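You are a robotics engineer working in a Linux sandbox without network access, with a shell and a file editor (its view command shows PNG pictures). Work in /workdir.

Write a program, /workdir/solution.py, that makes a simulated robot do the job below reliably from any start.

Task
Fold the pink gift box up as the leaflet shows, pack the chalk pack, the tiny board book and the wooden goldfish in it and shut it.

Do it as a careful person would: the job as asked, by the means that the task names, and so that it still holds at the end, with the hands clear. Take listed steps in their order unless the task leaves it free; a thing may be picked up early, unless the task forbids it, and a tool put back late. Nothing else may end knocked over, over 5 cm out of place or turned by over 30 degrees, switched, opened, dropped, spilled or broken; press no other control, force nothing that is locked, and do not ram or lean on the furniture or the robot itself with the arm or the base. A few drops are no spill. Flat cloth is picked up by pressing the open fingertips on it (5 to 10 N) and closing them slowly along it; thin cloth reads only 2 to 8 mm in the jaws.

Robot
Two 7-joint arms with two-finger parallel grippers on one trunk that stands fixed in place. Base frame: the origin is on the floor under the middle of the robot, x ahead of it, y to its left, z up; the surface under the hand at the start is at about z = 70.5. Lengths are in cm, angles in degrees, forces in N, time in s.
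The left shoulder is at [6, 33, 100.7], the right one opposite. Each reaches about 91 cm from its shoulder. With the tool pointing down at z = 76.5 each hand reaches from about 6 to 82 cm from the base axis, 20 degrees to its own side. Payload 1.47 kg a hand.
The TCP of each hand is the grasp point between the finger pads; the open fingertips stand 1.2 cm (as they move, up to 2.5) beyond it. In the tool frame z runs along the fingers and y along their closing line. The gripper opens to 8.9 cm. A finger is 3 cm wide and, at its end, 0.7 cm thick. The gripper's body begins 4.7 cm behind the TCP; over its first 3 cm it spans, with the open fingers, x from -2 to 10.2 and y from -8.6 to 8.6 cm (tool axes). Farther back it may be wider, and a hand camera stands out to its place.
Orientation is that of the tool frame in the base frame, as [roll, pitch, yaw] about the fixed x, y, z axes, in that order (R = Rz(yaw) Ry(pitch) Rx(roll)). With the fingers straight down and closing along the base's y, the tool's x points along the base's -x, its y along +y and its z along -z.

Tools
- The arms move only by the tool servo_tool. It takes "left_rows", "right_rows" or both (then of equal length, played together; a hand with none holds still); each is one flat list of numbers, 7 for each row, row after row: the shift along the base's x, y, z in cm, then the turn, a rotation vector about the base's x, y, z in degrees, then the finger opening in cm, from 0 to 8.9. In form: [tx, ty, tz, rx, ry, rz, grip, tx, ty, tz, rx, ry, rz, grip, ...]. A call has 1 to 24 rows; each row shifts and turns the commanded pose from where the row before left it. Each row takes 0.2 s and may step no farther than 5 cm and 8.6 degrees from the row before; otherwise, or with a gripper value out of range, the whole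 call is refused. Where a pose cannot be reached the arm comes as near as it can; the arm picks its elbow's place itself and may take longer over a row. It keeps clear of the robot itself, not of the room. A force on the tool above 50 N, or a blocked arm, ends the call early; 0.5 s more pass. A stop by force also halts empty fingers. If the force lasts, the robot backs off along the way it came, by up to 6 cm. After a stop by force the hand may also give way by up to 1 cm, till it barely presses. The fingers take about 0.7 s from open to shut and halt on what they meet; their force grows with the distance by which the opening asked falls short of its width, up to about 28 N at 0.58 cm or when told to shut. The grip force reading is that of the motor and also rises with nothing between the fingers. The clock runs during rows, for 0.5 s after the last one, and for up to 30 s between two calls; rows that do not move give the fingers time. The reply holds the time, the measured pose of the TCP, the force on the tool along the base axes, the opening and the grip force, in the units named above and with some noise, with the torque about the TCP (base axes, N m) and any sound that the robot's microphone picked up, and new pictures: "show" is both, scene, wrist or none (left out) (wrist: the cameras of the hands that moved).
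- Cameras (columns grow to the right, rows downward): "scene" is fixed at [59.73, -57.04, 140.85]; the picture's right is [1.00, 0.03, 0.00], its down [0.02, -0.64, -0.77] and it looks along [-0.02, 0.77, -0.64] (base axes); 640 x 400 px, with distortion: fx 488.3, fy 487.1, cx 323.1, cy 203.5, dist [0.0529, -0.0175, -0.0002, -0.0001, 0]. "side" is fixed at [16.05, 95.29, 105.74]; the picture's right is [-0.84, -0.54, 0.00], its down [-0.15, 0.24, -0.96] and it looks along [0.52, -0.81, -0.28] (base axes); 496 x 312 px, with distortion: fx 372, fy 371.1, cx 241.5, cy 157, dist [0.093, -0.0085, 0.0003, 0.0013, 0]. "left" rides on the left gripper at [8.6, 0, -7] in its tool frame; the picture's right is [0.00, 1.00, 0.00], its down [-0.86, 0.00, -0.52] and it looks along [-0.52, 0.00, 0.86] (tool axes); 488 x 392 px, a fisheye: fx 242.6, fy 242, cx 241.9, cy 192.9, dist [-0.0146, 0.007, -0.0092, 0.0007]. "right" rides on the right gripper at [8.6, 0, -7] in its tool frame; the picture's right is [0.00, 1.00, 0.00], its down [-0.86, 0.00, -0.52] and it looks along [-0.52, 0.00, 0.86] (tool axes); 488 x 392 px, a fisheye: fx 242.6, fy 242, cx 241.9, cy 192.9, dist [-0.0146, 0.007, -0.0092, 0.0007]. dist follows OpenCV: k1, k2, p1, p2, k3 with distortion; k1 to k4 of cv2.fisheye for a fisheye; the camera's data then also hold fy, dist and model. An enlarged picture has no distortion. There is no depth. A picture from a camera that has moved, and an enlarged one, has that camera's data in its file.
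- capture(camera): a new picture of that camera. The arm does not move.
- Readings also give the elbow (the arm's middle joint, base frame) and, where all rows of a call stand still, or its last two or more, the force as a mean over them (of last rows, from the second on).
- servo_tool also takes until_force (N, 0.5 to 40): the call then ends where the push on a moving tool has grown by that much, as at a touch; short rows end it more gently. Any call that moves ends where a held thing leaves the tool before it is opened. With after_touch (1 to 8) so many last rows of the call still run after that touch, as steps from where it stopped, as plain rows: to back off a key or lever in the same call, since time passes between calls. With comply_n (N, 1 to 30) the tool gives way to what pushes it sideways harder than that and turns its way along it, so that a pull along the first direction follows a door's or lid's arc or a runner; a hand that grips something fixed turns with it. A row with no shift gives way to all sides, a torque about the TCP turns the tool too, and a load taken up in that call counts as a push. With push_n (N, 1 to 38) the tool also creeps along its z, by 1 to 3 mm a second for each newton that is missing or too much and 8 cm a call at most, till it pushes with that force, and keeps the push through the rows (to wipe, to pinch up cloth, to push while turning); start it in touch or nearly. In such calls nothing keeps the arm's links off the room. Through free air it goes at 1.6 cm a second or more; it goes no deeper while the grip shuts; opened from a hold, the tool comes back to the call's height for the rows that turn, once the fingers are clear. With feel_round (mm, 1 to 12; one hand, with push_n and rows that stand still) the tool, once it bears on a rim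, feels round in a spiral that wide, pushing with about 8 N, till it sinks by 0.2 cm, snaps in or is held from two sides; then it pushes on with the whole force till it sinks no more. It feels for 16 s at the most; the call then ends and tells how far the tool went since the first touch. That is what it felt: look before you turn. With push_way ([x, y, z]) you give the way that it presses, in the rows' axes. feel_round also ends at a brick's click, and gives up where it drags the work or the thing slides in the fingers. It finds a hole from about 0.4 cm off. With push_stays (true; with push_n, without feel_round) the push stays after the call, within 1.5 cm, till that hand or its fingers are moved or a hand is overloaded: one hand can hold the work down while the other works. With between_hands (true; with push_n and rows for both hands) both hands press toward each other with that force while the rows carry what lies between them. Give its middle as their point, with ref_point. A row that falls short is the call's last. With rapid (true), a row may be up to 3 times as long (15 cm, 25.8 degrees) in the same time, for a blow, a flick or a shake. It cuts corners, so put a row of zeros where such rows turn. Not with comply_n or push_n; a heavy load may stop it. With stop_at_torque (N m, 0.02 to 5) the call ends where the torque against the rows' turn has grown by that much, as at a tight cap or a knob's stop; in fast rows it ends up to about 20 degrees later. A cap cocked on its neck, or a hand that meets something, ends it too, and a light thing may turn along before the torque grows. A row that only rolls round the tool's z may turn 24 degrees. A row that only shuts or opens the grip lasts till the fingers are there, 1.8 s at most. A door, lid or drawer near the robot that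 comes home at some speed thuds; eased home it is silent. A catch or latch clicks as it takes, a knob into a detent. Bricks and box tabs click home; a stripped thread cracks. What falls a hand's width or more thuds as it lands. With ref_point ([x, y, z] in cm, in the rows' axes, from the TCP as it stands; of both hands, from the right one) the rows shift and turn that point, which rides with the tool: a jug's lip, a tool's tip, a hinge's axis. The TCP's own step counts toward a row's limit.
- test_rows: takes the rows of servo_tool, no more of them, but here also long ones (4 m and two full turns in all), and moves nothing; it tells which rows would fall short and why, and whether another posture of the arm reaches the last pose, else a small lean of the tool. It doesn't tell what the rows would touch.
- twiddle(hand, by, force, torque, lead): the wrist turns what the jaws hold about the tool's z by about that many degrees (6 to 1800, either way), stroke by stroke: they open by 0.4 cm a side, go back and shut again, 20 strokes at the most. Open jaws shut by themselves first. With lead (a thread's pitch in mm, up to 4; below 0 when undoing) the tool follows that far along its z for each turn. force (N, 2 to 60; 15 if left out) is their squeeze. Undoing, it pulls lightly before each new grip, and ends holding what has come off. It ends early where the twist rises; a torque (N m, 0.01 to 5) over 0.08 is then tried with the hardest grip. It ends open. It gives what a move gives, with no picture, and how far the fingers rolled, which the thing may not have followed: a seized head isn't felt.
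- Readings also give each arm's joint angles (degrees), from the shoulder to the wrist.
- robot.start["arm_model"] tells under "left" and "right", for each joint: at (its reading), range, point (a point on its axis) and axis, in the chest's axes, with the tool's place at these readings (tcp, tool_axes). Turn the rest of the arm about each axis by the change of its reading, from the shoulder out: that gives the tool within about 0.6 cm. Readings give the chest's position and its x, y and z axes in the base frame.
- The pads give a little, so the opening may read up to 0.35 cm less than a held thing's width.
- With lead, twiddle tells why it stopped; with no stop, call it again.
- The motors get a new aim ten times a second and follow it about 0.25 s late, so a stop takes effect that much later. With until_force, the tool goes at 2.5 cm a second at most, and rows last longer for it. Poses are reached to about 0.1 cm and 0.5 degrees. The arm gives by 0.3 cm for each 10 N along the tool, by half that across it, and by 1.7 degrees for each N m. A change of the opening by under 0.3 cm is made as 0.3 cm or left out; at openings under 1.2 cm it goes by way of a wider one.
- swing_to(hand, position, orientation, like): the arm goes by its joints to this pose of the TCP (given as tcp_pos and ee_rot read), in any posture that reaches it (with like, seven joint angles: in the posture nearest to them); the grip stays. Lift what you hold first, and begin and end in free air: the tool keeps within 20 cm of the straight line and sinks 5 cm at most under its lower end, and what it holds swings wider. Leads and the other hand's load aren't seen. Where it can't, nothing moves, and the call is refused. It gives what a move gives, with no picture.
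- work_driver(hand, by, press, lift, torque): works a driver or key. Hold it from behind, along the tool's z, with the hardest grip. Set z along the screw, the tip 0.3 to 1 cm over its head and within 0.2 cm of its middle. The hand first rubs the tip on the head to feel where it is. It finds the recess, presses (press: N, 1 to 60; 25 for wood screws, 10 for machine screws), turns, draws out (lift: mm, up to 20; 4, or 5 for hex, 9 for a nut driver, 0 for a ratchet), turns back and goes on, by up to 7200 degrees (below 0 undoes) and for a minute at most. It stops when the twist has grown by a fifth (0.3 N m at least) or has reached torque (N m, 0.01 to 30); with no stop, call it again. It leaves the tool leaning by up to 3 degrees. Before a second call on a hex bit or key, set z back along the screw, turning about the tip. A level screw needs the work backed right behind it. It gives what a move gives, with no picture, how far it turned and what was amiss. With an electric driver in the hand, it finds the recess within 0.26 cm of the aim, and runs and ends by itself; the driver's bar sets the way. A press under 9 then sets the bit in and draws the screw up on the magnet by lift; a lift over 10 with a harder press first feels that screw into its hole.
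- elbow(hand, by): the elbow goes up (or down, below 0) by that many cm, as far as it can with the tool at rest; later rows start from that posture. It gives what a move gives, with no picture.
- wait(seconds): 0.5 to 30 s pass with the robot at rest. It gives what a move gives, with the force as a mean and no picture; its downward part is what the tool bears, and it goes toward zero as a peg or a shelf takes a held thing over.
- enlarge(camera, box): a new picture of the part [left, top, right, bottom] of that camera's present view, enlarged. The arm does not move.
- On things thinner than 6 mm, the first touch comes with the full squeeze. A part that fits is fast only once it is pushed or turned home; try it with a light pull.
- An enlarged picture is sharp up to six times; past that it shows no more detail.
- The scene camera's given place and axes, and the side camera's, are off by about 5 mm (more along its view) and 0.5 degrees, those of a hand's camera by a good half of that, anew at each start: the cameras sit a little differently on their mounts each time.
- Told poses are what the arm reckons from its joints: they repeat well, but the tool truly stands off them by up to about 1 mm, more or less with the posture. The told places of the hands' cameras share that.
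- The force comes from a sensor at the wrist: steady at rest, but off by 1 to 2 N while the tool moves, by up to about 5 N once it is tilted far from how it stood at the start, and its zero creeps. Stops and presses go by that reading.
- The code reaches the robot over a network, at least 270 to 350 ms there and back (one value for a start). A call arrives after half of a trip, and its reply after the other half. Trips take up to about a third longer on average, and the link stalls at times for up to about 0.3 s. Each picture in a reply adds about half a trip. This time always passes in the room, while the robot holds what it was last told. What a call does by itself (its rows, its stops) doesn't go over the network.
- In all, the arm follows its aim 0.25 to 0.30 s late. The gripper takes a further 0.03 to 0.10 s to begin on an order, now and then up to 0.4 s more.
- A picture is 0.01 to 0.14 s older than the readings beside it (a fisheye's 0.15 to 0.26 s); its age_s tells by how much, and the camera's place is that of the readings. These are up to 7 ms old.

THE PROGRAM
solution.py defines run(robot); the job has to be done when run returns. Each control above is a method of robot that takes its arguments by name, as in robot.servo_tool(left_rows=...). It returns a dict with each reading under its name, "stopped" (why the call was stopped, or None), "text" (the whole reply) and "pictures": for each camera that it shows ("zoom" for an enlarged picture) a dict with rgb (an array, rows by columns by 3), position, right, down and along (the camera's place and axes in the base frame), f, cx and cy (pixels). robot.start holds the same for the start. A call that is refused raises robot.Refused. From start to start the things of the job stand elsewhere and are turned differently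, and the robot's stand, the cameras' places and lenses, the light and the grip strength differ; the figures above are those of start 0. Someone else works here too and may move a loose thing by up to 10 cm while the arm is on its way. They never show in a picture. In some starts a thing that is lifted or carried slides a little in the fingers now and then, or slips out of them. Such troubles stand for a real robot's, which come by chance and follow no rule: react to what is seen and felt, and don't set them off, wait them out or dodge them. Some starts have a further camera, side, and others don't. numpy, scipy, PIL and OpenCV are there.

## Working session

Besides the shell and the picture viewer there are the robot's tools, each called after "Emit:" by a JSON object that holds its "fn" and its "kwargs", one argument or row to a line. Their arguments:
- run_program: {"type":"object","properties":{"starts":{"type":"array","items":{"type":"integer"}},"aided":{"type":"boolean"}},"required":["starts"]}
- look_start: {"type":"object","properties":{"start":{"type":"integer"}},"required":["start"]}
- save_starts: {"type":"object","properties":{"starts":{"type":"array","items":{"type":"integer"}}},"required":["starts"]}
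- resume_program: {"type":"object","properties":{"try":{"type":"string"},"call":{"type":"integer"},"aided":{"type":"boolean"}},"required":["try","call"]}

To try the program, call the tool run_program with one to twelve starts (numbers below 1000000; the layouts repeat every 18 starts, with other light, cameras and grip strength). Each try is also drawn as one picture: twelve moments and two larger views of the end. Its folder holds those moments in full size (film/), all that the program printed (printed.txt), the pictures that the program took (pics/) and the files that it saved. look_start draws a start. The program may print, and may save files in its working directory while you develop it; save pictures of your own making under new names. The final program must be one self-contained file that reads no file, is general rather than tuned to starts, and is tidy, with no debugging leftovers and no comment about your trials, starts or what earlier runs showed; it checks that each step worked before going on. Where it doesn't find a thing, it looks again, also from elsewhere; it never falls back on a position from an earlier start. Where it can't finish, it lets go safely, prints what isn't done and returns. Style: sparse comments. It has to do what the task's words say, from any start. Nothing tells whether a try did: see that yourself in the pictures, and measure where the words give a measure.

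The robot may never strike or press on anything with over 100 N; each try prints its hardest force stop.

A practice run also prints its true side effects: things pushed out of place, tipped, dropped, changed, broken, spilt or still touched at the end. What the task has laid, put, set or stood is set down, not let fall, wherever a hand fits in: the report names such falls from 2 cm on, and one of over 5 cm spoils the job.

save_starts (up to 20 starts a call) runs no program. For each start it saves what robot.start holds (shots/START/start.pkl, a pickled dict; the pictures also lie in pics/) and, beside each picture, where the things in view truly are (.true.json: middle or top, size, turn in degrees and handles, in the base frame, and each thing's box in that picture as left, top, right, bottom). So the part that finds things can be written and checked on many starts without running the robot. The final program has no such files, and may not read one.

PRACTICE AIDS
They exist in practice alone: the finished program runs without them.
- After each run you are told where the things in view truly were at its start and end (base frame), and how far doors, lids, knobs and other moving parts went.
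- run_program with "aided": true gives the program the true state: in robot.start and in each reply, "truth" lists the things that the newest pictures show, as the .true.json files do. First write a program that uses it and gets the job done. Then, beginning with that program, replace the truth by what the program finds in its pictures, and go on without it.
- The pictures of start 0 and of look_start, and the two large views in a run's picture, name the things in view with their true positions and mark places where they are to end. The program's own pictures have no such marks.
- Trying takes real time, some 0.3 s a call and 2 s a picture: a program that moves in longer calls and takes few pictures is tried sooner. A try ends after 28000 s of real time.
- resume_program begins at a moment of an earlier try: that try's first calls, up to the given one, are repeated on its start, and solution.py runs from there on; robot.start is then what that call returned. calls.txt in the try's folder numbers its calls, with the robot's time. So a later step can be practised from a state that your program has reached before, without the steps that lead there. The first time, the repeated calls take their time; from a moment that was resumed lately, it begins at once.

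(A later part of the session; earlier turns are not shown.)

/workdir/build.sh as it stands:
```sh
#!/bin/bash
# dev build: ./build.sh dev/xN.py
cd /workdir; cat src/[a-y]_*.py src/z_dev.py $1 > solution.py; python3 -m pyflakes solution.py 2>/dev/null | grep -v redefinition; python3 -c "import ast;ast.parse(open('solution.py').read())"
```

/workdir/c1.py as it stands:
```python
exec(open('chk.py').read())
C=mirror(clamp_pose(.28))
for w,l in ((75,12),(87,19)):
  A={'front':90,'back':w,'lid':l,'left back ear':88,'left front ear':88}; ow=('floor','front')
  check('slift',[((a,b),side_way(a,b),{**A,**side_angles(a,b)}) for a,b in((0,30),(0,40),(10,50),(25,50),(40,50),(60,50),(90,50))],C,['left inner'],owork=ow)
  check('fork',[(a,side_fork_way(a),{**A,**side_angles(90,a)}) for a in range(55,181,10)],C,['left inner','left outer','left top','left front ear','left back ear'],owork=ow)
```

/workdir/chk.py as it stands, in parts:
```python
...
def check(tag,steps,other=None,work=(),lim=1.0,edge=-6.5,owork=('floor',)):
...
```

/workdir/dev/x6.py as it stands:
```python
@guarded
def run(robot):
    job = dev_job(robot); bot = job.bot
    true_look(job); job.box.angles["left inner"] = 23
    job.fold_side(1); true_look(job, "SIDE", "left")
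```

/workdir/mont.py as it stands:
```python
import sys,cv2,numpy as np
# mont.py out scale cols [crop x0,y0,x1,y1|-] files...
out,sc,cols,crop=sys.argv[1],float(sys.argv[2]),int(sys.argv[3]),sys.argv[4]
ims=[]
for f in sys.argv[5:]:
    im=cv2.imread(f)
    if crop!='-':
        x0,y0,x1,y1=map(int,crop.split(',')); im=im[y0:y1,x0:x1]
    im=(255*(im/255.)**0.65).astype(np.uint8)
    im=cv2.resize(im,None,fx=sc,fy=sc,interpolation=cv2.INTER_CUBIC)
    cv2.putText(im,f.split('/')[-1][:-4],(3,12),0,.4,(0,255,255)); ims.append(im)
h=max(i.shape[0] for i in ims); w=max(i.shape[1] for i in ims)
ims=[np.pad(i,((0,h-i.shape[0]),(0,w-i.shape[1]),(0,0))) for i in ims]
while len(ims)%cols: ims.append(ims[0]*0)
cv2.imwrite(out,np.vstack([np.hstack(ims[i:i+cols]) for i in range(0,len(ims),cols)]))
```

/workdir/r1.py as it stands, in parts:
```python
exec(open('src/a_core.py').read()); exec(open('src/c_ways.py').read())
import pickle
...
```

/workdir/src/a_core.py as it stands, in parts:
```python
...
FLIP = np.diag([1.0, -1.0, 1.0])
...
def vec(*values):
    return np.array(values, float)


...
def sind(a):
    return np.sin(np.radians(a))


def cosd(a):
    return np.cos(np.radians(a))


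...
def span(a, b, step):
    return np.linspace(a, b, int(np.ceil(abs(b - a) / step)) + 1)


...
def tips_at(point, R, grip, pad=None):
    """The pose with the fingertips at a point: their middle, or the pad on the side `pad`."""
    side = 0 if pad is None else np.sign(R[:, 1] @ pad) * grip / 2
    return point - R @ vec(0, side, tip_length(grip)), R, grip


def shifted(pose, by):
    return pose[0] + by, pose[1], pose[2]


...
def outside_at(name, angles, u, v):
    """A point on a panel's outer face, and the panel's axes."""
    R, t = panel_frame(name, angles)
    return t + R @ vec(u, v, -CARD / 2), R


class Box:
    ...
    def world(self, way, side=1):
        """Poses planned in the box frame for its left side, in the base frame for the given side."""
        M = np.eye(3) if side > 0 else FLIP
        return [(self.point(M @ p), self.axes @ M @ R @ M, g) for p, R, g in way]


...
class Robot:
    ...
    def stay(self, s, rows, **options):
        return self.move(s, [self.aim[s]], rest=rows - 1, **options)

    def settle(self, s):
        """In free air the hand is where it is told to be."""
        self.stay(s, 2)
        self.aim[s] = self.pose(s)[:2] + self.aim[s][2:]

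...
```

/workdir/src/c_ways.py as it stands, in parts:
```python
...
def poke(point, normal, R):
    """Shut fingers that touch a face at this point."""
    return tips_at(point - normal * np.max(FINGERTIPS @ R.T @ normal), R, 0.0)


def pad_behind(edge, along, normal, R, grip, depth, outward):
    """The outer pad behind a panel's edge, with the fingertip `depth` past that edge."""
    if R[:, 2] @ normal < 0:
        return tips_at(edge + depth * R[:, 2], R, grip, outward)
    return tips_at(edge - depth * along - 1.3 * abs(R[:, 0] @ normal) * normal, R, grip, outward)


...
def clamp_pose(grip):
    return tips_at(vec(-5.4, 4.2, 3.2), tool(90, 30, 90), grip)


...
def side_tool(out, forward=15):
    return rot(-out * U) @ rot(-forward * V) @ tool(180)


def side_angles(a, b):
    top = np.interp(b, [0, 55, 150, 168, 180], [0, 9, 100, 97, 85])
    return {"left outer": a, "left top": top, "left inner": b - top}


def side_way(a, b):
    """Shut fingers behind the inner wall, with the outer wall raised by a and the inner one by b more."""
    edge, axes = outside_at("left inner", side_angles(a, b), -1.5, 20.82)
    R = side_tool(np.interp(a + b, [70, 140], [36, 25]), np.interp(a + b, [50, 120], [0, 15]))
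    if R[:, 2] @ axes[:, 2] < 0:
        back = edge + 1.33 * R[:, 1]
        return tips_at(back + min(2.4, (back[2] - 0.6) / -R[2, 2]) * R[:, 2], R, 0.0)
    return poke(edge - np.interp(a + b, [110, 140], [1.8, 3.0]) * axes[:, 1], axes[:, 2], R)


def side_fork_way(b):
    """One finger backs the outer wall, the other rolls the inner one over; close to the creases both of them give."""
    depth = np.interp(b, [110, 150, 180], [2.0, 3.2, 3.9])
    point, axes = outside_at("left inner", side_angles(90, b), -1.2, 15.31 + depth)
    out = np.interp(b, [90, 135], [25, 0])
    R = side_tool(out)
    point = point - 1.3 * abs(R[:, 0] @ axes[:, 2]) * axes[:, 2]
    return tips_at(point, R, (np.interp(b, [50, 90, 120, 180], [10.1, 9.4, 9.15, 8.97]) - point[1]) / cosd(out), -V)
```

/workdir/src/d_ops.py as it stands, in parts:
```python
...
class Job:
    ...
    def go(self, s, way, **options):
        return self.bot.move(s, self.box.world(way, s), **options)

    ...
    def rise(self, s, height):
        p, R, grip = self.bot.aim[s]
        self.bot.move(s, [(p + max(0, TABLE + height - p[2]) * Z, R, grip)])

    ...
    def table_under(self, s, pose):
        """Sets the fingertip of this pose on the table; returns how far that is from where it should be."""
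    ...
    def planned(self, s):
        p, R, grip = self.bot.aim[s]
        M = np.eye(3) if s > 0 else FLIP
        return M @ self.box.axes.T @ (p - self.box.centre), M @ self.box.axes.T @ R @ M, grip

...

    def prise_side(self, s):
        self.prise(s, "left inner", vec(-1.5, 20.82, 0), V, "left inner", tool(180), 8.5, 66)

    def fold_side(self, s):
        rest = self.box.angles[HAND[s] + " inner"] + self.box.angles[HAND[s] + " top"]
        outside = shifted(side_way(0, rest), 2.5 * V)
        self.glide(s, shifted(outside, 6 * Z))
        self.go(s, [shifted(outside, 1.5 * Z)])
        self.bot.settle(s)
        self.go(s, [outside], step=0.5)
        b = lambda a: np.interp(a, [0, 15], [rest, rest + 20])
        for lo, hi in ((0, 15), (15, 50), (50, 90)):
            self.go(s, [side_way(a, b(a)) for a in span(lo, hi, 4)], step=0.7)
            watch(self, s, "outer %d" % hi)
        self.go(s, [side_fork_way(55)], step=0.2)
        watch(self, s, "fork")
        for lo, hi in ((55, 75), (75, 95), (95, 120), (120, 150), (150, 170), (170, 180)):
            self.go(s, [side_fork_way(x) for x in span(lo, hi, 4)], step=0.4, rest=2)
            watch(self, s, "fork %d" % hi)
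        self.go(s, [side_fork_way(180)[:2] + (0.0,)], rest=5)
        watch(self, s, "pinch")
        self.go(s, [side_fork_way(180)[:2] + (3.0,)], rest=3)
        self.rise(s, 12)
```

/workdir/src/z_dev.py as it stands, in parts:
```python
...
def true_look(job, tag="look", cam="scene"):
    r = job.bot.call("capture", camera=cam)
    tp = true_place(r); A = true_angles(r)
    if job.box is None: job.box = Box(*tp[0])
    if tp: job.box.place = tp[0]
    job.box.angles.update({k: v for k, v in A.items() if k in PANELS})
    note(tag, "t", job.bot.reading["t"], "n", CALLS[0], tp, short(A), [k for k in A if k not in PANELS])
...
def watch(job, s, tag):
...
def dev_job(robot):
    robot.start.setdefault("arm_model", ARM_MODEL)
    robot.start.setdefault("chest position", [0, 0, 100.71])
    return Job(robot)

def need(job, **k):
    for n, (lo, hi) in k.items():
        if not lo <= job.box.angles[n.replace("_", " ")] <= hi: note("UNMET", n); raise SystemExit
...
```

```bash
cd /workdir && python3 - <<'E'
p='src/c_ways.py'; s=open(p).read()
i=s.index('def side_angles')
s=s[:i]+'''def side_angles(a, b):
    top = np.interp(b, [0, 55, 90, 150, 170, 180], [0, 9, 35, 90, 90, 88])
    return {"left outer": a, "left top": top, "left inner": b - top}


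def side_way(a, b):
    """Shut fingers behind the inner wall, with the outer wall raised by a and the inner one by b more."""
    edge, axes = outside_at("left inner", side_angles(a, b), -1.5, 20.82)
    R = side_tool(36, np.interp(a + b, [50, 120], [0, 15]))
    if R[:, 2] @ axes[:, 2] < 0:
        back = edge + 1.33 * R[:, 1]
        return tips_at(back + min(2.4, (back[2] - 0.6) / -R[2, 2]) * R[:, 2], R, 0.0)
    return poke(edge - np.interp(a + b, [110, 140], [1.8, 3.0]) * axes[:, 1], axes[:, 2], R)


def side_fork_way(b):
    """One finger backs the outer wall, the other rolls the inner one over; close to the creases both of them give."""
    depth = np.interp(b, [55, 70, 150, 165, 180], [2.0, 0.8, 0.7, 1.5, 3.7])
    point, axes = outside_at("left inner", side_angles(90, b), -1.2, 15.31 + depth)
    out = np.interp(b, [55, 70, 135, 175], [36, 42, 40, 0])
    R = side_tool(out)
    point = point - 1.3 * abs(R[:, 0] @ axes[:, 2]) * axes[:, 2]
    grip = (np.interp(b, [55, 70, 120, 180], [9.6, 9.15, 9.0, 9.0]) - point[1]) / cosd(out)
    return tips_at(point + np.interp(b, [55, 90, 165, 180], [0, 0.2, 0.2, 0]) * vec(0, 0.5, -1), R, max(grip, 1.25), -V)
'''
open(p,'w').write(s)
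p='src/d_ops.py'; s=open(p).read()
s=s.replace('((55, 75), (75, 95), (95, 120), (120, 150), (150, 170), (170, 180))','((55, 70), (70, 95), (95, 120), (120, 150), (150, 165), (165, 180))')
open(p,'w').write(s)
E
./build.sh dev/x6.py; python3 c1.py
```

```text
slift | hands 10.5@(90, 50) | other link/front 0.2@(0, 30); f+/table 0.2@(0, 30); f-/table 0.6@(0, 30); other f+/right front ear 0.9@(0, 30); other f-/right front ear 0.9@(0, 30)
fork | hands 7.6@175 | other link/front 0.2@55; link/left top 0.6@175; link/left outer 0.6@175; link/left inner 0.7@175; other f+/right front ear 0.9@55; other f-/right front ear 0.9@55
slift | hands 10.5@(90, 50) | other link/front 0.2@(0, 30); f+/table 0.2@(0, 30); f-/table 0.6@(0, 30); other f+/right front ear 0.9@(0, 30); other f-/right front ear 0.9@(0, 30)
fork | hands 7.6@175 | other link/front 0.2@55; link/left top 0.6@175; link/left outer 0.6@175; link/left inner 0.7@175; other f+/right front ear 0.9@55; other f-/right front ear 0.9@55
```

Emit:
{"fn": "resume_program", "kwargs": {
  "try": "029_start2",
  "call": 190,
  "aided": true
}}

```text
start 2: the program ran to its end; ended at 478 s after 30 calls; force stops 0; side effects: gift box front is still touched; picture: runs/032_start2/film.png
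truly, at the start (base frame, cm): pink gift box middle [50.4, 26.2, 70.6], turned -85.0 degrees; chalk pack middle [53.6, -12.2, 71.9], turned -98.0 degrees; pink gift box inside top [50.8, 26.3, 70.8], turned -85.0 degrees; tiny board book middle [48.6, -22.7, 71.9], turned -81.0 degrees; wooden goldfish middle [44.8, -11.4, 71.9], turned -85.0 degrees; pink gift box right outer wall middle [51.3, 14.5, 70.6], turned to -0.0 degrees (shut 90.0, open 0.0); pink gift box front wall middle [42.1, 25.6, 70.6], turned to 0.0 degrees (shut 90.0, open 0.0); pink gift box right front ear middle [43.1, 14.7, 70.6], turned to -0.0 degrees (shut 90.0, open 0.0); pink gift box right wall top middle [51.6, 11.3, 70.6], turned to 0.0 degrees (shut 90.0, open 0.0); pink gift box back wall middle [58.7, 26.9, 70.6], turned to -0.0 degrees (shut 90.0, open 0.0); pink gift box right back ear middle [59.4, 16.0, 70.6], turned to 0.0 degrees (shut 90.0, open 0.0); pink gift box right inner wall middle [51.8, 8.1, 70.6], turned to 0.0 degrees (shut 90.0, open 0.0); wooden play tray middle [48.8, -18.2, 71.2], turned -93.0 degrees; pink gift box left outer wall middle [49.4, 37.9, 70.6], turned to -0.0 degrees (shut 90.0, open 0.0); pink gift box left front ear middle [41.4, 36.4, 70.6], turned to -0.0 degrees (shut 90.0, open 0.0); pink gift box left back ear middle [57.6, 37.7, 70.6], turned to 0.0 degrees (shut 90.0, open 0.0)
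truly, at the end (base frame, cm): pink gift box middle [43.2, 22.7, 70.7], turned -95.0 degrees; chalk pack middle [53.6, -12.2, 71.9], turned -98.0 degrees; pink gift box inside top [43.6, 22.7, 70.8], turned -95.0 degrees; tiny board book middle [48.6, -22.7, 71.9], turned -81.0 degrees; wooden goldfish middle [44.8, -11.4, 71.9], turned -85.0 degrees; pink gift box front wall middle [37.8, 23.2, 73.5], turned to 89.6 degrees (shut 90.0, open 0.0); pink gift box left inner wall middle [44.1, 32.7, 77.2], turned to 72.8 degrees (shut 90.0, open 0.0); pink gift box right front ear middle [36.8, 12.4, 73.4], turned to -1.1 degrees (shut 90.0, open 0.0); pink gift box left lid wing middle [50.0, 32.0, 81.6], turned to 0.0 degrees (shut 90.0, open 0.0); pink gift box left wall top middle [44.3, 35.1, 75.6], turned to 27.6 degrees (shut 90.0, open 0.0); pink gift box left front ear middle [40.9, 31.4, 73.4], turned to 90.0 degrees (shut 90.0, open 0.0); pink gift box right outer wall middle [42.2, 11.0, 70.7], turned to 0.1 degrees (shut 90.0, open 0.0); pink gift box left outer wall middle [44.1, 33.3, 72.9], turned to 51.9 degrees (shut 90.0, open 0.0); pink gift box left back ear middle [47.6, 31.0, 73.8], turned to 86.4 degrees (shut 90.0, open 0.0); pink gift box lid middle [49.2, 22.2, 81.6], turned to 17.1 degrees (shut 90.0, open 0.0); pink gift box right wall top middle [41.9, 7.8, 70.7], turned to 0.1 degrees (shut 90.0, open 0.0)
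truly, parts that move: pink gift box right outer wall turns from 90 (shut) to 0 (open) degrees: -0 at the start, -0 to 0.1 on the way, 0.1 at the end; pink gift box front wall turns from 90 (shut) to 0 (open) degrees: 0 at the start, 0 to 89.8 on the way, 89.6 at the end; pink gift box right front ear turns from 90 (shut) to 0 (open) degrees: -0 at the start, -1.1 to -0 on the way, -1.1 at the end; pink gift box right wall top turns from 90 (shut) to 0 (open) degrees: 0 at the start, 0 to 0.1 on the way, 0.1 at the end; pink gift box back wall turns from 90 (shut) to 0 (open) degrees: -0 at the start, -0 to 78.7 on the way, 78.7 at the end; pink gift box right back ear turns from 90 (shut) to 0 (open) degrees: 0 at the start, -1.2 to 0 on the way, -1.2 at the end; pink gift box right inner wall turns from 90 (shut) to 0 (open) degrees: 0 at the start, 0 to 0 on the way, 0 at the end; pink gift box left outer wall turns from 90 (shut) to 0 (open) degrees: -0 at the start, -0 to 90.5 on the way, 51.9 at the end
```

```bash
cd /workdir && ./lg
```

```text
== runs/032_start2
look t 428.9 n 1 (array([43.2 , 22.6 , -5.07]), 0, 70.7) back=75 front=90 lfe=93 li=23 rbe=-1 rfe=-1 []
  outer 15   err [ 0.04  0.03 -0.11] [0. 0. 0.] F [0.2 1.1 0. ] w 0.00 | back=75 front=90 lbe=88 lfe=93 li=37 lo=14 lt=7 rbe=-1 rfe=-1 | d [0. 0. 0.] tilt 0 n 7
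  outer 50   err [-0.05  0.09 -0.01] [ 0.  0. -0.] F [0.6 1.5 0.3] w 0.00 | back=75 front=90 lbe=88 lfe=93 li=42 lo=44 lt=10 rfe=-1 | d [0.  0.  0.2] tilt 0 n 9
  outer 90   err [-0.02  0.1   0.03] [ 0. -0. -0.] F [0.8 0.8 1.9] w 0.00 | front=90 lbe=88 lfe=93 li=47 lo=82 lt=11 lid=17 rfe=-1 | d [0.  0.  0.1] tilt 0 n 11
  fork       err [0.03 0.11 0.06] [-0. -0. -0.] F [-0.2  0.6  2.8] w 2.81 | back=75 front=90 lbe=90 lfe=93 li=42 lo=90 lt=10 rfe=-1 | d [0.  0.  0.2] tilt 0 n 13
  fork 70    err [0.05 0.06 0.19] [-0. -0. -0.] F [0.1 0.  7.6] w 1.61 | back=75 front=90 lbe=89 lfe=93 li=53 lo=88 lt=13 rfe=-1 | d [0.  0.  0.2] tilt 0 n 15
  fork 95    err [0.09 0.09 0.17] [-0.  0.  0.] F [ 0.3 -0.1  6.8] w 1.96 | back=75 front=90 lbe=90 lfe=93 li=83 lo=90 lt=14 rfe=-1 | d [0.  0.  0.2] tilt 0 n 17
  fork 120   err [0.02 0.06 0.16] [-0.  0. -0.] F [ 0.5 -0.1  6. ] w 1.96 | back=75 front=90 lbe=90 lfe=93 li=114 lo=90 lt=13 rfe=-1 | d [0.  0.  0.2] tilt 0 n 19
  fork 150   err [ 0.08 -0.09  0.29] [-0. -0. -0.] F [-1.3 -2.6  9.8] w 1.61 | back=75 front=90 lbe=90 lfe=93 li=127 lo=90 lt=14 rfe=-1 | d [0.  0.  0.2] tilt 0 n 21
  fork 165   err [ 0.2  -0.16  0.6 ] [-1.  0. -0.] F [-2.5 -5.6 18.4] w 1.63 | back=75 front=90 lbe=90 lfe=93 li=122 lo=90 lt=27 rfe=-1 | d [0.  0.  0.2] tilt 0 n 23
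  fork 180   err [ 0.46 -0.43  1.03] [-1. -1. -1.] F [-1.6 -9.9 23.6] w 1.61 | back=77 front=90 lbe=90 lfe=91 li=122 lo=90 lt=44 rfe=-1 | d [0.  0.  0.2] tilt 0 n 25
  pinch      err [ 0.44 -0.17  0.66] [-0. -1. -0.] F [ 1.9 -6.3 15.3] w 0.97 | back=78 front=90 lbe=90 lfe=90 li=123 lo=90 lt=55 rfe=-1 | d [0.  0.  0.2] tilt 0 n 27
SIDE t 477.5 n 30 (array([43.2 , 22.7 , -4.94]), 0, 70.6) front=90 lbe=86 lfe=90 li=73 lo=52 lt=28 lid=17 rfe=-1 []
```

```bash
cd /workdir && python3 - <<'E'
p='src/c_ways.py'; s=open(p).read()
i=s.index('def side_fork_way')
s=s[:i]+'''def side_fork(v, z, out, grip):
    """The tip of the inner pad at (v, z) from the upper crease of the upright outer wall."""
    return tips_at(vec(-1.2, 8.83 + v, 5.96 + 0.33 + z), side_tool(out), grip, -V)


# The inner finger stands the outer wall up, irons the narrow top strip over, and rolls the inner wall down.
SIDE_UP = [(6.2, -2.2, 40, 2.0), (4.2, -2.0, 40, 3.0), (2.4, -1.4, 38, 3.0), (0.65, -1.1, 36, 3.0)]
SIDE_IRON = [(0.6, 0.4, 36, 3.0), (-0.3, 0.7, 36, 3.0), (-0.9, 0.6, 36, 3.0), (-1.4, 0.2, 36, 3.0), (-1.7, -0.4, 36, 2.6)]
SIDE_ROLL = [(-2.1, -1.2, 25, 2.6), (-2.0, -2.2, 12, 2.3), (-1.5, -3.2, 0, 1.75), (-1.05, -3.7, 0, 1.3)]
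'''
open(p,'w').write(s)
p='src/d_ops.py'; s=open(p).read()
i=s.index('        for lo, hi in ((0, 15), (15, 50), (50, 90)):')
s=s[:i]+'''        self.go(s, [side_way(a, b(a)) for a in span(0, 88, 4)], step=0.7)
        watch(self, s, "outer")
        self.go(s, [side_fork(6.0, 2.0, 40, 0.0), side_fork(*SIDE_UP[0])], step=1.0)
        watch(self, s, "free")
        self.go(s, [side_fork(*k) for k in SIDE_UP], step=0.6)
        watch(self, s, "up")
        for k in SIDE_IRON + SIDE_ROLL:
            self.go(s, [side_fork(*k)], step=0.25, turn=3)
            watch(self, s, "%s" % (k,))
        self.go(s, [side_fork(-0.34, -3.7, 0, 0.0)], rest=5)
        watch(self, s, "pinch")
        self.go(s, [side_fork(-1.84, -3.7, 0, 3.0)], rest=3)
        self.rise(s, 12)
'''
open(p,'w').write(s)
E
./build.sh dev/x6.py
```

```text
(no output)
```

Emit:
{"fn": "resume_program", "kwargs": {
  "try": "029_start2",
  "call": 190,
  "aided": true
}}

```text
start 2: the program ran to its end; ended at 483 s after 37 calls; force stops 0; side effects: gift box front is still touched; gift box left inner is still touched; picture: runs/033_start2/film.png
truly, at the start (base frame, cm): pink gift box middle [50.4, 26.2, 70.6], turned -85.0 degrees; chalk pack middle [53.6, -12.2, 71.9], turned -98.0 degrees; pink gift box inside top [50.8, 26.3, 70.8], turned -85.0 degrees; tiny board book middle [48.6, -22.7, 71.9], turned -81.0 degrees; wooden goldfish middle [44.8, -11.4, 71.9], turned -85.0 degrees; pink gift box right outer wall middle [51.3, 14.5, 70.6], turned to -0.0 degrees (shut 90.0, open 0.0); pink gift box front wall middle [42.1, 25.6, 70.6], turned to 0.0 degrees (shut 90.0, open 0.0); pink gift box right front ear middle [43.1, 14.7, 70.6], turned to -0.0 degrees (shut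 90.0, open 0.0); pink gift box right wall top middle [51.6, 11.3, 70.6], turned to 0.0 degrees (shut 90.0, open 0.0); pink gift box back wall middle [58.7, 26.9, 70.6], turned to -0.0 degrees (shut 90.0, open 0.0); pink gift box right back ear middle [59.4, 16.0, 70.6], turned to 0.0 degrees (shut 90.0, open 0.0); pink gift box right inner wall middle [51.8, 8.1, 70.6], turned to 0.0 degrees (shut 90.0, open 0.0); wooden play tray middle [48.8, -18.2, 71.2], turned -93.0 degrees; pink gift box left outer wall middle [49.4, 37.9, 70.6], turned to -0.0 degrees (shut 90.0, open 0.0); pink gift box left front ear middle [41.4, 36.4, 70.6], turned to -0.0 degrees (shut 90.0, open 0.0); pink gift box left back ear middle [57.6, 37.7, 70.6], turned to 0.0 degrees (shut 90.0, open 0.0)
truly, at the end (base frame, cm): pink gift box middle [43.2, 22.6, 70.6], turned -95.0 degrees; chalk pack middle [53.6, -12.2, 71.9], turned -98.0 degrees; pink gift box inside top [43.6, 22.6, 70.8], turned -95.0 degrees; tiny board book middle [48.6, -22.7, 71.9], turned -81.0 degrees; wooden goldfish middle [44.8, -11.4, 71.9], turned -85.0 degrees; pink gift box left inner wall middle [43.9, 30.6, 78.4], turned to 27.4 degrees (shut 90.0, open 0.0); pink gift box front wall middle [37.8, 23.1, 73.5], turned to 89.6 degrees (shut 90.0, open 0.0); pink gift box right front ear middle [36.8, 12.3, 73.4], turned to -1.1 degrees (shut 90.0, open 0.0); pink gift box left wall top middle [44.1, 33.0, 76.5], turned to 45.9 degrees (shut 90.0, open 0.0); pink gift box left lid wing middle [50.7, 31.8, 81.6], turned to 0.0 degrees (shut 90.0, open 0.0); pink gift box left front ear middle [40.9, 31.2, 73.4], turned to 92.8 degrees (shut 90.0, open 0.0); pink gift box left outer wall middle [44.1, 32.3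, 73.4], turned to 71.8 degrees (shut 90.0, open 0.0); pink gift box right outer wall middle [42.2, 10.9, 70.7], turned to 0.1 degrees (shut 90.0, open 0.0); pink gift box left back ear middle [47.8, 30.8, 73.9], turned to 88.3 degrees (shut 90.0, open 0.0); pink gift box lid middle [49.8, 22.0, 81.5], turned to 17.1 degrees (shut 90.0, open 0.0); pink gift box right wall top middle [41.9, 7.7, 70.7], turned to 0.0 degrees (shut 90.0, open 0.0)
truly, parts that move: pink gift box right outer wall turns from 90 (shut) to 0 (open) degrees: -0 at the start, -0 to 0.1 on the way, 0.1 at the end; pink gift box front wall turns from 90 (shut) to 0 (open) degrees: 0 at the start, 0 to 89.8 on the way, 89.6 at the end; pink gift box right front ear turns from 90 (shut) to 0 (open) degrees: -0 at the start, -1.1 to -0 on the way, -1.1 at the end; pink gift box right wall top turns from 90 (shut) to 0 (open) degrees: 0 at the start, 0 to 0.1 on the way, 0 at the end; pink gift box back wall turns from 90 (shut) to 0 (open) degrees: -0 at the start, -0 to 75.5 on the way, 75.5 at the end; pink gift box right back ear turns from 90 (shut) to 0 (open) degrees: 0 at the start, -1.2 to 0 on the way, -1.2 at the end; pink gift box right inner wall turns from 90 (shut) to 0 (open) degrees: 0 at the start, 0 to 0 on the way, 0 at the end; pink gift box left outer wall turns from 90 (shut) to 0 (open) degrees: -0 at the start, -0 to 90.9 on the way, 71.8 at the end
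```

```bash
cd /workdir && ./lg
```

```text
== runs/033_start2
look t 428.9 n 1 (array([43.2 , 22.6 , -5.07]), 0, 70.7) back=75 front=90 lfe=93 li=23 rbe=-1 rfe=-1 []
  outer      err [-0.08  0.05  0.04] [-0. -0. -0.] F [0.  0.7 1.8] w 0.00 | front=90 lbe=88 lfe=93 li=49 lo=79 lt=12 lid=17 rfe=-1 | d [0.  0.  0.1] tilt 0 n 8
  free       err [-0.1   0.02  0.02] [-0. -0. -0.] F [0.4 0.3 0.3] w 2.05 | back=75 front=90 lbe=88 lfe=93 li=25 lo=40 lt=2 rfe=-1 | d [0.  0.  0.2] tilt 0 n 10
  up         err [-0.13  0.13  0.07] [-0. -0.  0.] F [0.9 2.5 0.4] w 2.97 | back=75 front=90 lbe=90 lfe=93 li=25 lo=90 lt=1 rfe=-1 | d [0.  0.  0.2] tilt 0 n 12
  (0.6, 0.4, 36, 3.0) err [-0.11 -0.02 -0.01] [-0. -0.  0.] F [ 0.2  1.8 -0.1] w 2.97 | back=75 front=90 lbe=90 lfe=93 li=25 lo=90 lt=1 rfe=-1 | d [0.1 0.  0.1] tilt 0 n 14
  (-0.3, 0.7, 36, 3.0) err [-0.07  0.03  0.01] [-0. -0.  0.] F [1.  2.9 0.8] w 3.04 | back=75 front=90 lbe=91 lfe=93 li=25 lo=90 lt=3 rfe=-1 | d [0.  0.  0.1] tilt 0 n 16
  (-0.9, 0.6, 36, 3.0) err [-0.06  0.12  0.16] [-0. -0. -0.] F [1.7 3.  3.3] w 3.13 | back=75 front=90 lbe=91 lfe=93 li=25 lo=90 lt=4 rfe=-1 | d [0.  0.  0.1] tilt 0 n 18
  (-1.4, 0.2, 36, 3.0) err [-0.03  0.15  0.09] [-0. -0.  0.] F [1.1 3.4 2.8] w 3.15 | back=75 front=90 lbe=91 lfe=93 li=26 lo=90 lt=5 rfe=-1 | d [0.  0.  0.1] tilt 0 n 20
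  (-1.7, -0.4, 36, 2.6) err [0.02 0.21 0.35] [-0. -0.  0.] F [0.4 2.8 9.2] w 2.83 | back=75 front=90 lbe=91 lfe=93 li=34 lo=91 lt=10 rfe=-1 | d [0.  0.  0.1] tilt 0 n 22
  (-2.1, -1.2, 25, 2.6) err [0.13 0.28 0.35] [ 0. -0.  0.] F [0.5 5.6 6.7] w 2.88 | back=75 front=90 lbe=91 lfe=99 li=36 lo=91 lt=11 rfe=-1 | d [0.  0.  0.1] tilt 0 n 24
   stopped 25 stopped in row 3 (left hand): the held thing left the tool; the commanded pose is now the 
  (-2.0, -2.2, 12, 2.3) err [0.23 0.13 0.46] [ 0. -0.  0.] F [-2.3  2.9 15.5] w 3.15 | back=75 front=90 lbe=93 lfe=104 li=35 lo=91 lt=32 rfe=-1 | d [0.  0.  0.1] tilt 0 n 27
  (-1.5, -3.2, 0, 1.75) err [0.33 0.08 0.51] [-0. -1. -0.] F [ 0.3  0.  16.4] w 3.40 | back=76 front=90 lbe=98 lfe=93 li=27 lo=90 lt=70 rfe=-1 | d [0.  0.  0.1] tilt 0 n 29
  (-1.05, -3.7, 0, 1.3) err [0.48 0.15 0.48] [ 0. -1.  0.] F [ 2.9  1.8 14.7] w 3.36 | back=75 front=90 lbe=90 lfe=93 li=28 lo=86 lt=71 rfe=-1 | d [0.  0.  0.1] tilt 0 n 31
  pinch      err [0.49 0.18 0.45] [ 0. -1.  0.] F [ 4.2  2.1 13.9] w 3.36 | back=75 front=90 lbe=88 lfe=93 li=30 lo=85 lt=71 rfe=-1 | d [0.  0.  0.1] tilt 0 n 33
   stopped 34 stopped in row 3 (left hand): the held thing left the tool; the commanded pose is now the 
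SIDE t 482.1 n 37 (array([43.2 , 22.6 , -4.94]), 0, 70.7) front=90 lbe=88 lfe=93 li=27 lo=69 lt=46 lid=17 rfe=-1 []
```

```bash
cd /workdir && ls runs/033*/pics/*scene.png | wc -l; python3 mont.py v/m.jpg 3 4 320,220,450,340 $(ls runs/033*/pics/*scene.png | tail -12)
```

```text
14
```

View /workdir/v/m.jpg

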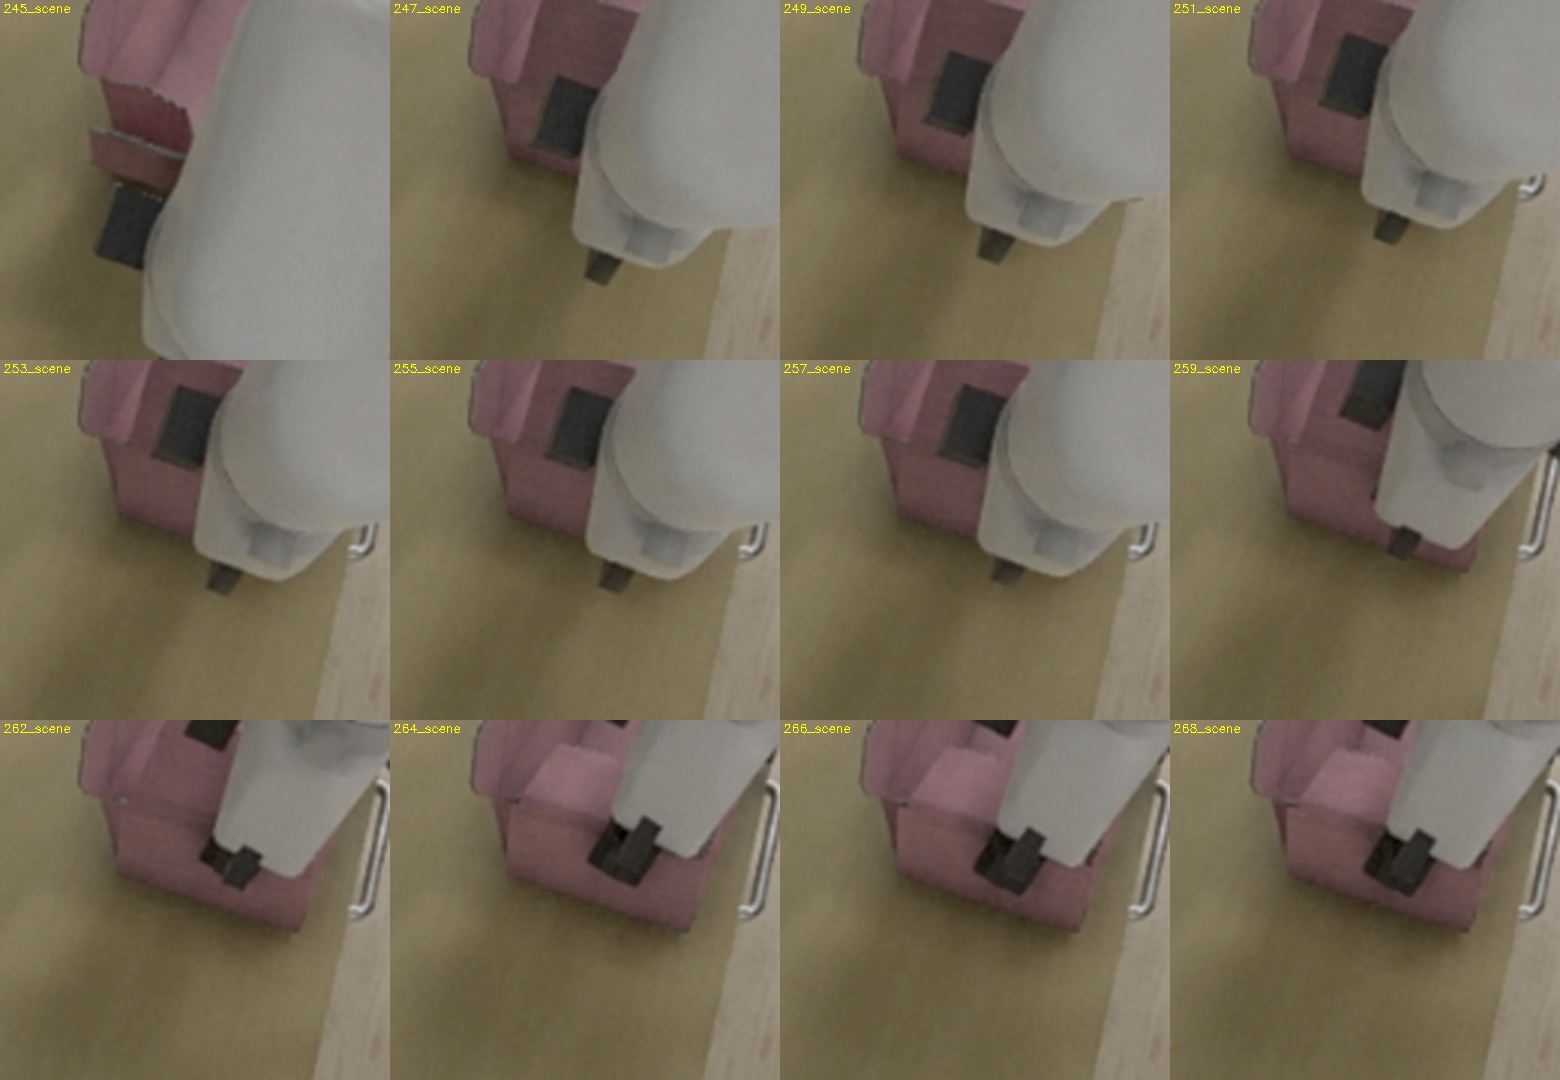

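```bash
cd /workdir && python3 - <<'E'
p='src/c_ways.py'; s=open(p).read()
i=s.index('def side_angles')
s=s[:i]+'''def side_angles(a, b):
    top = np.interp(b, [0, 26, 108, 170, 180], [0, 14, 94, 94, 88])
    return {"left outer": a, "left top": top, "left inner": b - top}


def side_edge_way(b, out):
    """The tip of the outer pad on the free edge of the side, which lies on the table or is bent up by b."""
    edge, _ = outside_at("left inner", side_angles(0, b), -1.5, 20.82)
    return tips_at(edge + 0.09 * Z, side_tool(out, 0), 5.0, V)


def side_way(a, b, depth):
    """The outer pad behind the inner wall, with the outer wall raised by a and the inner one by b more."""
    edge, axes = outside_at("left inner", side_angles(a, b), -1.5, 20.82)
    R = side_tool(38, np.interp(a, [40, 85], [0, 15]))
    return pad_behind(edge, axes[:, 1], axes[:, 2], R, 5.0, depth, V)


def side_fork_way(a, b):
    """The inner finger rolls the inner wall over while the outer one backs the outer wall."""
    point, axes = outside_at("left inner", side_angles(a, b), -1.2, 15.31 + np.interp(b, [90, 180], [2.8, 3.9]))
    out = np.interp(a + b, [140, 180, 225], [36, 25, 0])
    R = side_tool(out)
    point = point - 1.3 * abs(R[:, 0] @ axes[:, 2]) * axes[:, 2]
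    outer = np.interp(b, [50, 90, 120, 180], [10.4, 9.4, 9.15, 8.97]) + 8 * cosd(a)
    return tips_at(point, R, min(4.5, (outer - point[1]) / cosd(out)), -V)
'''
open(p,'w').write(s)
p='src/d_ops.py'; s=open(p).read()
i=s.index('    def prise_side')
s=s[:i]+'''    def lift_side(self, s):
        """Friction lifts the edge just enough for the pad to turn in under it; the inner crease stays unbent."""
        bot, mirror = self.bot, self.box.axes @ (FLIP if s < 0 else np.eye(3))
        flat = side_edge_way(0, 8)
        off = self.table_under(s, shifted(flat, 0.7 * V))
        self.go(s, [shifted(flat, off - 0.2 * V)], step=0.2)
        bot.stay(s, 6, push_n=6.5, push_way=(mirror @ -V).tolist())
        watch(self, s, "edge")
        bot.aim[s] = self.box.world([flat], s)[0]
        self.go(s, [side_edge_way(b, 8) for b in (6, 12, 18)], step=0.25, push_n=6.5,
                push_way=(mirror @ vec(0, -1, -0.15)).tolist())
        watch(self, s, "lifted")
        self.go(s, [side_edge_way(18, out) for out in span(8, 38, 3)], step=0.3)
        watch(self, s, "turned")
        self.go(s, [side_way(14, 14, 2.0)], step=0.3)
        watch(self, s, "under")
        bot.settle(s)
        self.go(s, [side_way(a, 14, np.interp(a, [14, 40, 90], [2.0, 2.6, 2.8])) for a in span(14, 90, 4)], step=0.7)
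        watch(self, s, "outer")
        for lo, hi in ((14, 40), (40, 70), (70, 100)):
            self.go(s, [side_way(90, b, np.interp(b, [14, 100], [2.8, 1.9])) for b in span(lo, hi, 5)], step=0.5)
            watch(self, s, "top %d" % hi)
        self.go(s, [shifted(self.planned(s), vec(0, 3, 5)), shifted(self.planned(s), vec(0, 14, 5))], step=1.2)

    def roll_side(self, s):
        rest = 50
        self.go(s, [side_fork_way(25, rest)])
        self.go(s, [side_fork_way(a, rest + np.interp(a, [50, 90], [0, 15])) for a in span(25, 90, 5)], step=0.7)
        watch(self, s, "fork")
        for lo, hi in ((65, 95), (95, 120), (120, 150), (150, 168), (168, 180)):
            self.go(s, [side_fork_way(90, x) for x in span(lo, hi, 4)], step=0.4, rest=2)
            watch(self, s, "fork %d" % hi)
        self.go(s, [side_fork_way(90, 180)[:2] + (0.0,)], rest=5)
        watch(self, s, "pinch")
        self.go(s, [side_fork_way(90, 180)[:2] + (3.0,)], rest=3)
        self.rise(s, 12)
'''
open(p,'w').write(s)
E
cat > dev/x6.py <<'E'
@guarded
def run(robot):
    job = dev_job(robot); bot = job.bot
    true_look(job)
    job.lift_side(1); true_look(job, "LIFT"); need(job, left_outer=(40, 60))
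    job.roll_side(1); true_look(job, "SIDE", "left")
E
./build.sh dev/x6.py; cat > c1.py <<'E'
exec(open('chk.py').read())
C=mirror(clamp_pose(.28))
for w,l in ((75,12),(87,19)):
  A={'front':90,'back':w,'lid':l,'left back ear':88,'left front ear':88}; ow=('floor','front')
  check('slift',[((a,b),side_way(a,b,2.6),{**A,**side_angles(a,b)}) for a,b in((14,14),(30,14),(50,14),(70,14),(90,14),(90,40),(90,70),(90,100))],C,['left inner'],owork=ow)
  check('fork',[((a,b),side_fork_way(a,b),{**A,**side_angles(a,b)}) for a,b in [(30,50),(50,50),(70,58)]+[(90,b) for b in range(65,181,10)]],C,['left inner','left outer','left top','left front ear','left back ear'],owork=ow)
E
python3 c1.py
```

```text
slift | hands 5.8@(90, 100) | other link/front 0.2@(14, 14); f+/left top 0.8@(90, 100); other f+/right front ear 0.9@(14, 14); other f-/right front ear 0.9@(14, 14)
fork | hands 6.1@(90, 135) | link/left outer 0.1@(90, 175); other link/front 0.2@(30, 50); link/left top 0.3@(90, 175); link/left front ear 0.4@(90, 175); link/left inner 0.4@(90, 175); other f+/right front ear 0.9@(30, 50); other f-/right front ear 0.9@(30, 50)
slift | hands 5.8@(90, 100) | other link/front 0.2@(14, 14); f+/left top 0.8@(90, 100); other f+/right front ear 0.9@(14, 14); other f-/right front ear 0.9@(14, 14)
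fork | hands 6.1@(90, 135) | link/left outer 0.1@(90, 175); other link/front 0.2@(30, 50); link/left top 0.3@(90, 175); link/left front ear 0.4@(90, 175); link/left inner 0.4@(90, 175); other f+/right front ear 0.9@(30, 50); other f-/right front ear 0.9@(30, 50)
```

Emit:
{"fn": "resume_program", "kwargs": {
  "try": "028_start2",
  "call": 168,
  "aided": true
}}

```text
start 2: the program ran to its end; ended at 447 s after 29 calls; force stops 0; side effects: gift box front is still touched; picture: runs/034_start2/film.png
truly, at the start (base frame, cm): pink gift box middle [50.4, 26.2, 70.6], turned -85.0 degrees; chalk pack middle [53.6, -12.2, 71.9], turned -98.0 degrees; pink gift box inside top [50.8, 26.3, 70.8], turned -85.0 degrees; tiny board book middle [48.6, -22.7, 71.9], turned -81.0 degrees; wooden goldfish middle [44.8, -11.4, 71.9], turned -85.0 degrees; pink gift box right outer wall middle [51.3, 14.5, 70.6], turned to -0.0 degrees (shut 90.0, open 0.0); pink gift box front wall middle [42.1, 25.6, 70.6], turned to 0.0 degrees (shut 90.0, open 0.0); pink gift box right front ear middle [43.1, 14.7, 70.6], turned to -0.0 degrees (shut 90.0, open 0.0); pink gift box right wall top middle [51.6, 11.3, 70.6], turned to 0.0 degrees (shut 90.0, open 0.0); pink gift box back wall middle [58.7, 26.9, 70.6], turned to -0.0 degrees (shut 90.0, open 0.0); pink gift box right back ear middle [59.4, 16.0, 70.6], turned to 0.0 degrees (shut 90.0, open 0.0); pink gift box right inner wall middle [51.8, 8.1, 70.6], turned to 0.0 degrees (shut 90.0, open 0.0); wooden play tray middle [48.8, -18.2, 71.2], turned -93.0 degrees; pink gift box left outer wall middle [49.4, 37.9, 70.6], turned to -0.0 degrees (shut 90.0, open 0.0); pink gift box left front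 ear middle [41.4, 36.4, 70.6], turned to -0.0 degrees (shut 90.0, open 0.0); pink gift box left back ear middle [57.6, 37.7, 70.6], turned to 0.0 degrees (shut 90.0, open 0.0)
truly, at the end (base frame, cm): pink gift box middle [43.2, 22.5, 70.7], turned -95.0 degrees; chalk pack middle [53.6, -12.2, 71.9], turned -98.0 degrees; pink gift box inside top [43.6, 22.5, 70.8], turned -95.0 degrees; tiny board book middle [48.6, -22.7, 71.9], turned -81.0 degrees; wooden goldfish middle [44.8, -11.4, 71.9], turned -85.0 degrees; pink gift box front wall middle [37.8, 23.0, 73.5], turned to 89.6 degrees (shut 90.0, open 0.0); pink gift box right front ear middle [36.9, 12.2, 73.4], turned to -1.1 degrees (shut 90.0, open 0.0); pink gift box right outer wall middle [42.2, 10.8, 70.7], turned to 0.1 degrees (shut 90.0, open 0.0); pink gift box left lid wing middle [50.8, 31.7, 81.6], turned to 0.0 degrees (shut 90.0, open 0.0); pink gift box left inner wall middle [44.8, 40.1, 72.3], turned to 36.2 degrees (shut 90.0, open 0.0); pink gift box right wall top middle [42.0, 7.6, 70.7], turned to 0.1 degrees (shut 90.0, open 0.0); pink gift box back wall middle [49.4, 22.0, 73.5], turned to 75.0 degrees (shut 90.0, open 0.0); pink gift box right back ear middle [48.4, 11.2, 73.3], turned to -1.2 degrees (shut 90.0, open 0.0); pink gift box left front ear middle [40.9, 31.1, 73.4], turned to 92.8 degrees (shut 90.0, open 0.0); pink gift box left wall top middle [44.5, 37.5, 70.7], turned to -0.4 degrees (shut 90.0, open 0.0); pink gift box lid middle [49.9, 21.9, 81.5], turned to 17.1 degrees (shut 90.0, open 0.0)
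truly, parts that move: pink gift box right outer wall turns from 90 (shut) to 0 (open) degrees: -0 at the start, -0 to 0.1 on the way, 0.1 at the end; pink gift box front wall turns from 90 (shut) to 0 (open) degrees: 0 at the start, 0 to 89.9 on the way, 89.6 at the end; pink gift box right front ear turns from 90 (shut) to 0 (open) degrees: -0 at the start, -1.1 to -0 on the way, -1.1 at the end; pink gift box right wall top turns from 90 (shut) to 0 (open) degrees: 0 at the start, 0 to 0.1 on the way, 0.1 at the end; pink gift box back wall turns from 90 (shut) to 0 (open) degrees: -0 at the start, -0 to 75 on the way, 75 at the end; pink gift box right back ear turns from 90 (shut) to 0 (open) degrees: 0 at the start, -1.2 to 0 on the way, -1.2 at the end; pink gift box right inner wall turns from 90 (shut) to 0 (open) degrees: 0 at the start, 0 to 0 on the way, 0 at the end; pink gift box left outer wall turns from 90 (shut) to 0 (open) degrees: -0 at the start, -0 to 1.3 on the way, 0 at the end
```

```bash
cd /workdir && ./lg
```

```text
== runs/034_start2
look t 396.3 n 1 (array([43.2, 22.8, -4.7]), 0, 70.7) back=75 front=90 lfe=93 lid=17 rbe=-1 rfe=-1 []
table -0.03794939742225198
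  edge       err [0.17 0.43 0.09] [ 0. -0. -0.] F [-0.   6.5  0.4] w 4.97 | back=75 front=90 lbe=88 lfe=93 rbe=-1 rfe=-1 | d [ 0.  -0.1 -0.5] tilt 0 n 11
  lifted     err [ 0.2   0.2  -0.01] [ 0. -0.  0.] F [-0.5  6.   0.9] w 4.97 | back=75 front=90 lbe=88 lfe=93 li=8 lo=1 lt=8 rbe=-1 rfe=-1 | d [ 0.  -0.1 -0.7] tilt 0 n 13
  turned     err [ 0.17  0.13 -0.01] [ 1. -0.  0.] F [0.8 4.7 0.8] w 4.92 | back=75 front=90 lbe=88 lfe=93 li=7 lo=1 lt=7 rbe=-1 rfe=-1 | d [ 0.  -0.1 -0.4] tilt 0 n 15
  under      err [0.36 0.99 0.36] [ 2. -0.  1.] F [-0.  15.2  5.8] w 5.08 | back=75 front=90 lbe=88 lfe=93 li=16 lt=13 rbe=-1 rfe=-1 | d [ 0.1 -0.5 -0.8] tilt 0 n 17
  outer      err [-0.34 -1.17 -0.44] [-2.  0. -1.] F [0.2 0.4 0.2] w 4.99 | back=75 flap=1 front=90 lbe=88 lfe=93 lid=17 rfe=-1 | d [ 0.  -0.3 -0.3] tilt 0 n 21
  top 40     err [-0.31 -1.19 -0.53] [-2.  0. -1.] F [0.1 0.3 0.2] w 4.99 | back=75 flap=1 front=90 lbe=88 lfe=93 lid=17 rbe=-1 rfe=-1 | d [ 0.  -0.3 -0.2] tilt 0 n 23
  top 70     err [-0.32 -1.11 -0.45] [-2.  0. -1.] F [0.4 0.1 0. ] w 4.99 | back=75 flap=1 front=90 lbe=88 lfe=93 lid=17 rbe=-1 rfe=-1 | d [ 0.  -0.3 -0. ] tilt 0 n 25
  top 100    err [-0.28 -1.18 -0.52] [-2.  0. -1.] F [ 0.3  0.4 -0.1] w 4.99 | back=75 front=90 lbe=88 lfe=93 lid=17 rbe=-1 rfe=-1 | d [ 0.  -0.3 -0.2] tilt 0 n 27
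LIFT t 445.9 n 29 (array([43.2 , 22.5 , -4.71]), 0, 70.7) back=75 front=90 lfe=93 li=36 lid=17 rbe=-1 rfe=-1 []
UNMET left_outer
```

```bash
cd /workdir && python3 - <<'E'
p='src/c_ways.py'; s=open(p).read()
s=s.replace("top = np.interp(b, [0, 26, 108, 170, 180], [0, 14, 94, 94, 88])","top = np.interp(b, [0, 26, 48, 125, 170, 180], [0, 12, 16, 94, 94, 88])")
open(p,'w').write(s)
p='src/d_ops.py'; s=open(p).read()
i=s.index('        self.go(s, [side_edge_way(b, 8) for b in (6, 12, 18)]'); j=s.index('        self.go(s, [shifted(self.planned(s), vec(0, 3, 5))')
s=s[:i]+'''        for lo in (0, 16, 32):
            self.go(s, [side_edge_way(lo + b, 8) for b in (5, 11, 16)], step=0.3, push_n=6.5,
                    push_way=(mirror @ vec(0, -cosd(lo + 2), -sind(lo + 2))).tolist())
            watch(self, s, "lifted")
        self.go(s, [shifted(self.planned(s), 3.2 * V)], step=0.6)
        bot.settle(s)
        watch(self, s, "free")
        scoop = shifted(side_edge_way(0, 38), off + 0.45 * Z)
        self.go(s, [shifted(scoop, vec(0, 1.2, 1.5)), shifted(scoop, 1.2 * V)], step=1)
        self.go(s, [shifted(scoop, -1.3 * V)], step=0.3)
        watch(self, s, "under")
        self.go(s, [side_way(a, 25, np.interp(a, [10, 40, 90], [2.0, 2.6, 3.0])) for a in span(10, 90, 4)], step=0.7)
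        watch(self, s, "outer")
        for lo, hi in ((25, 50), (50, 80), (80, 110)):
            self.go(s, [side_way(90, b, np.interp(b, [25, 110], [3.0, 2.1])) for b in span(lo, hi, 5)], step=0.5)
            watch(self, s, "top %d" % hi)
'''+s[j:]
s=s.replace("rest = 50\n","rest = 62\n").replace("((65, 95), (95, 120)","((77, 95), (95, 120)")
open(p,'w').write(s)
E
./build.sh dev/x6.py
```

```text
(no output)
```

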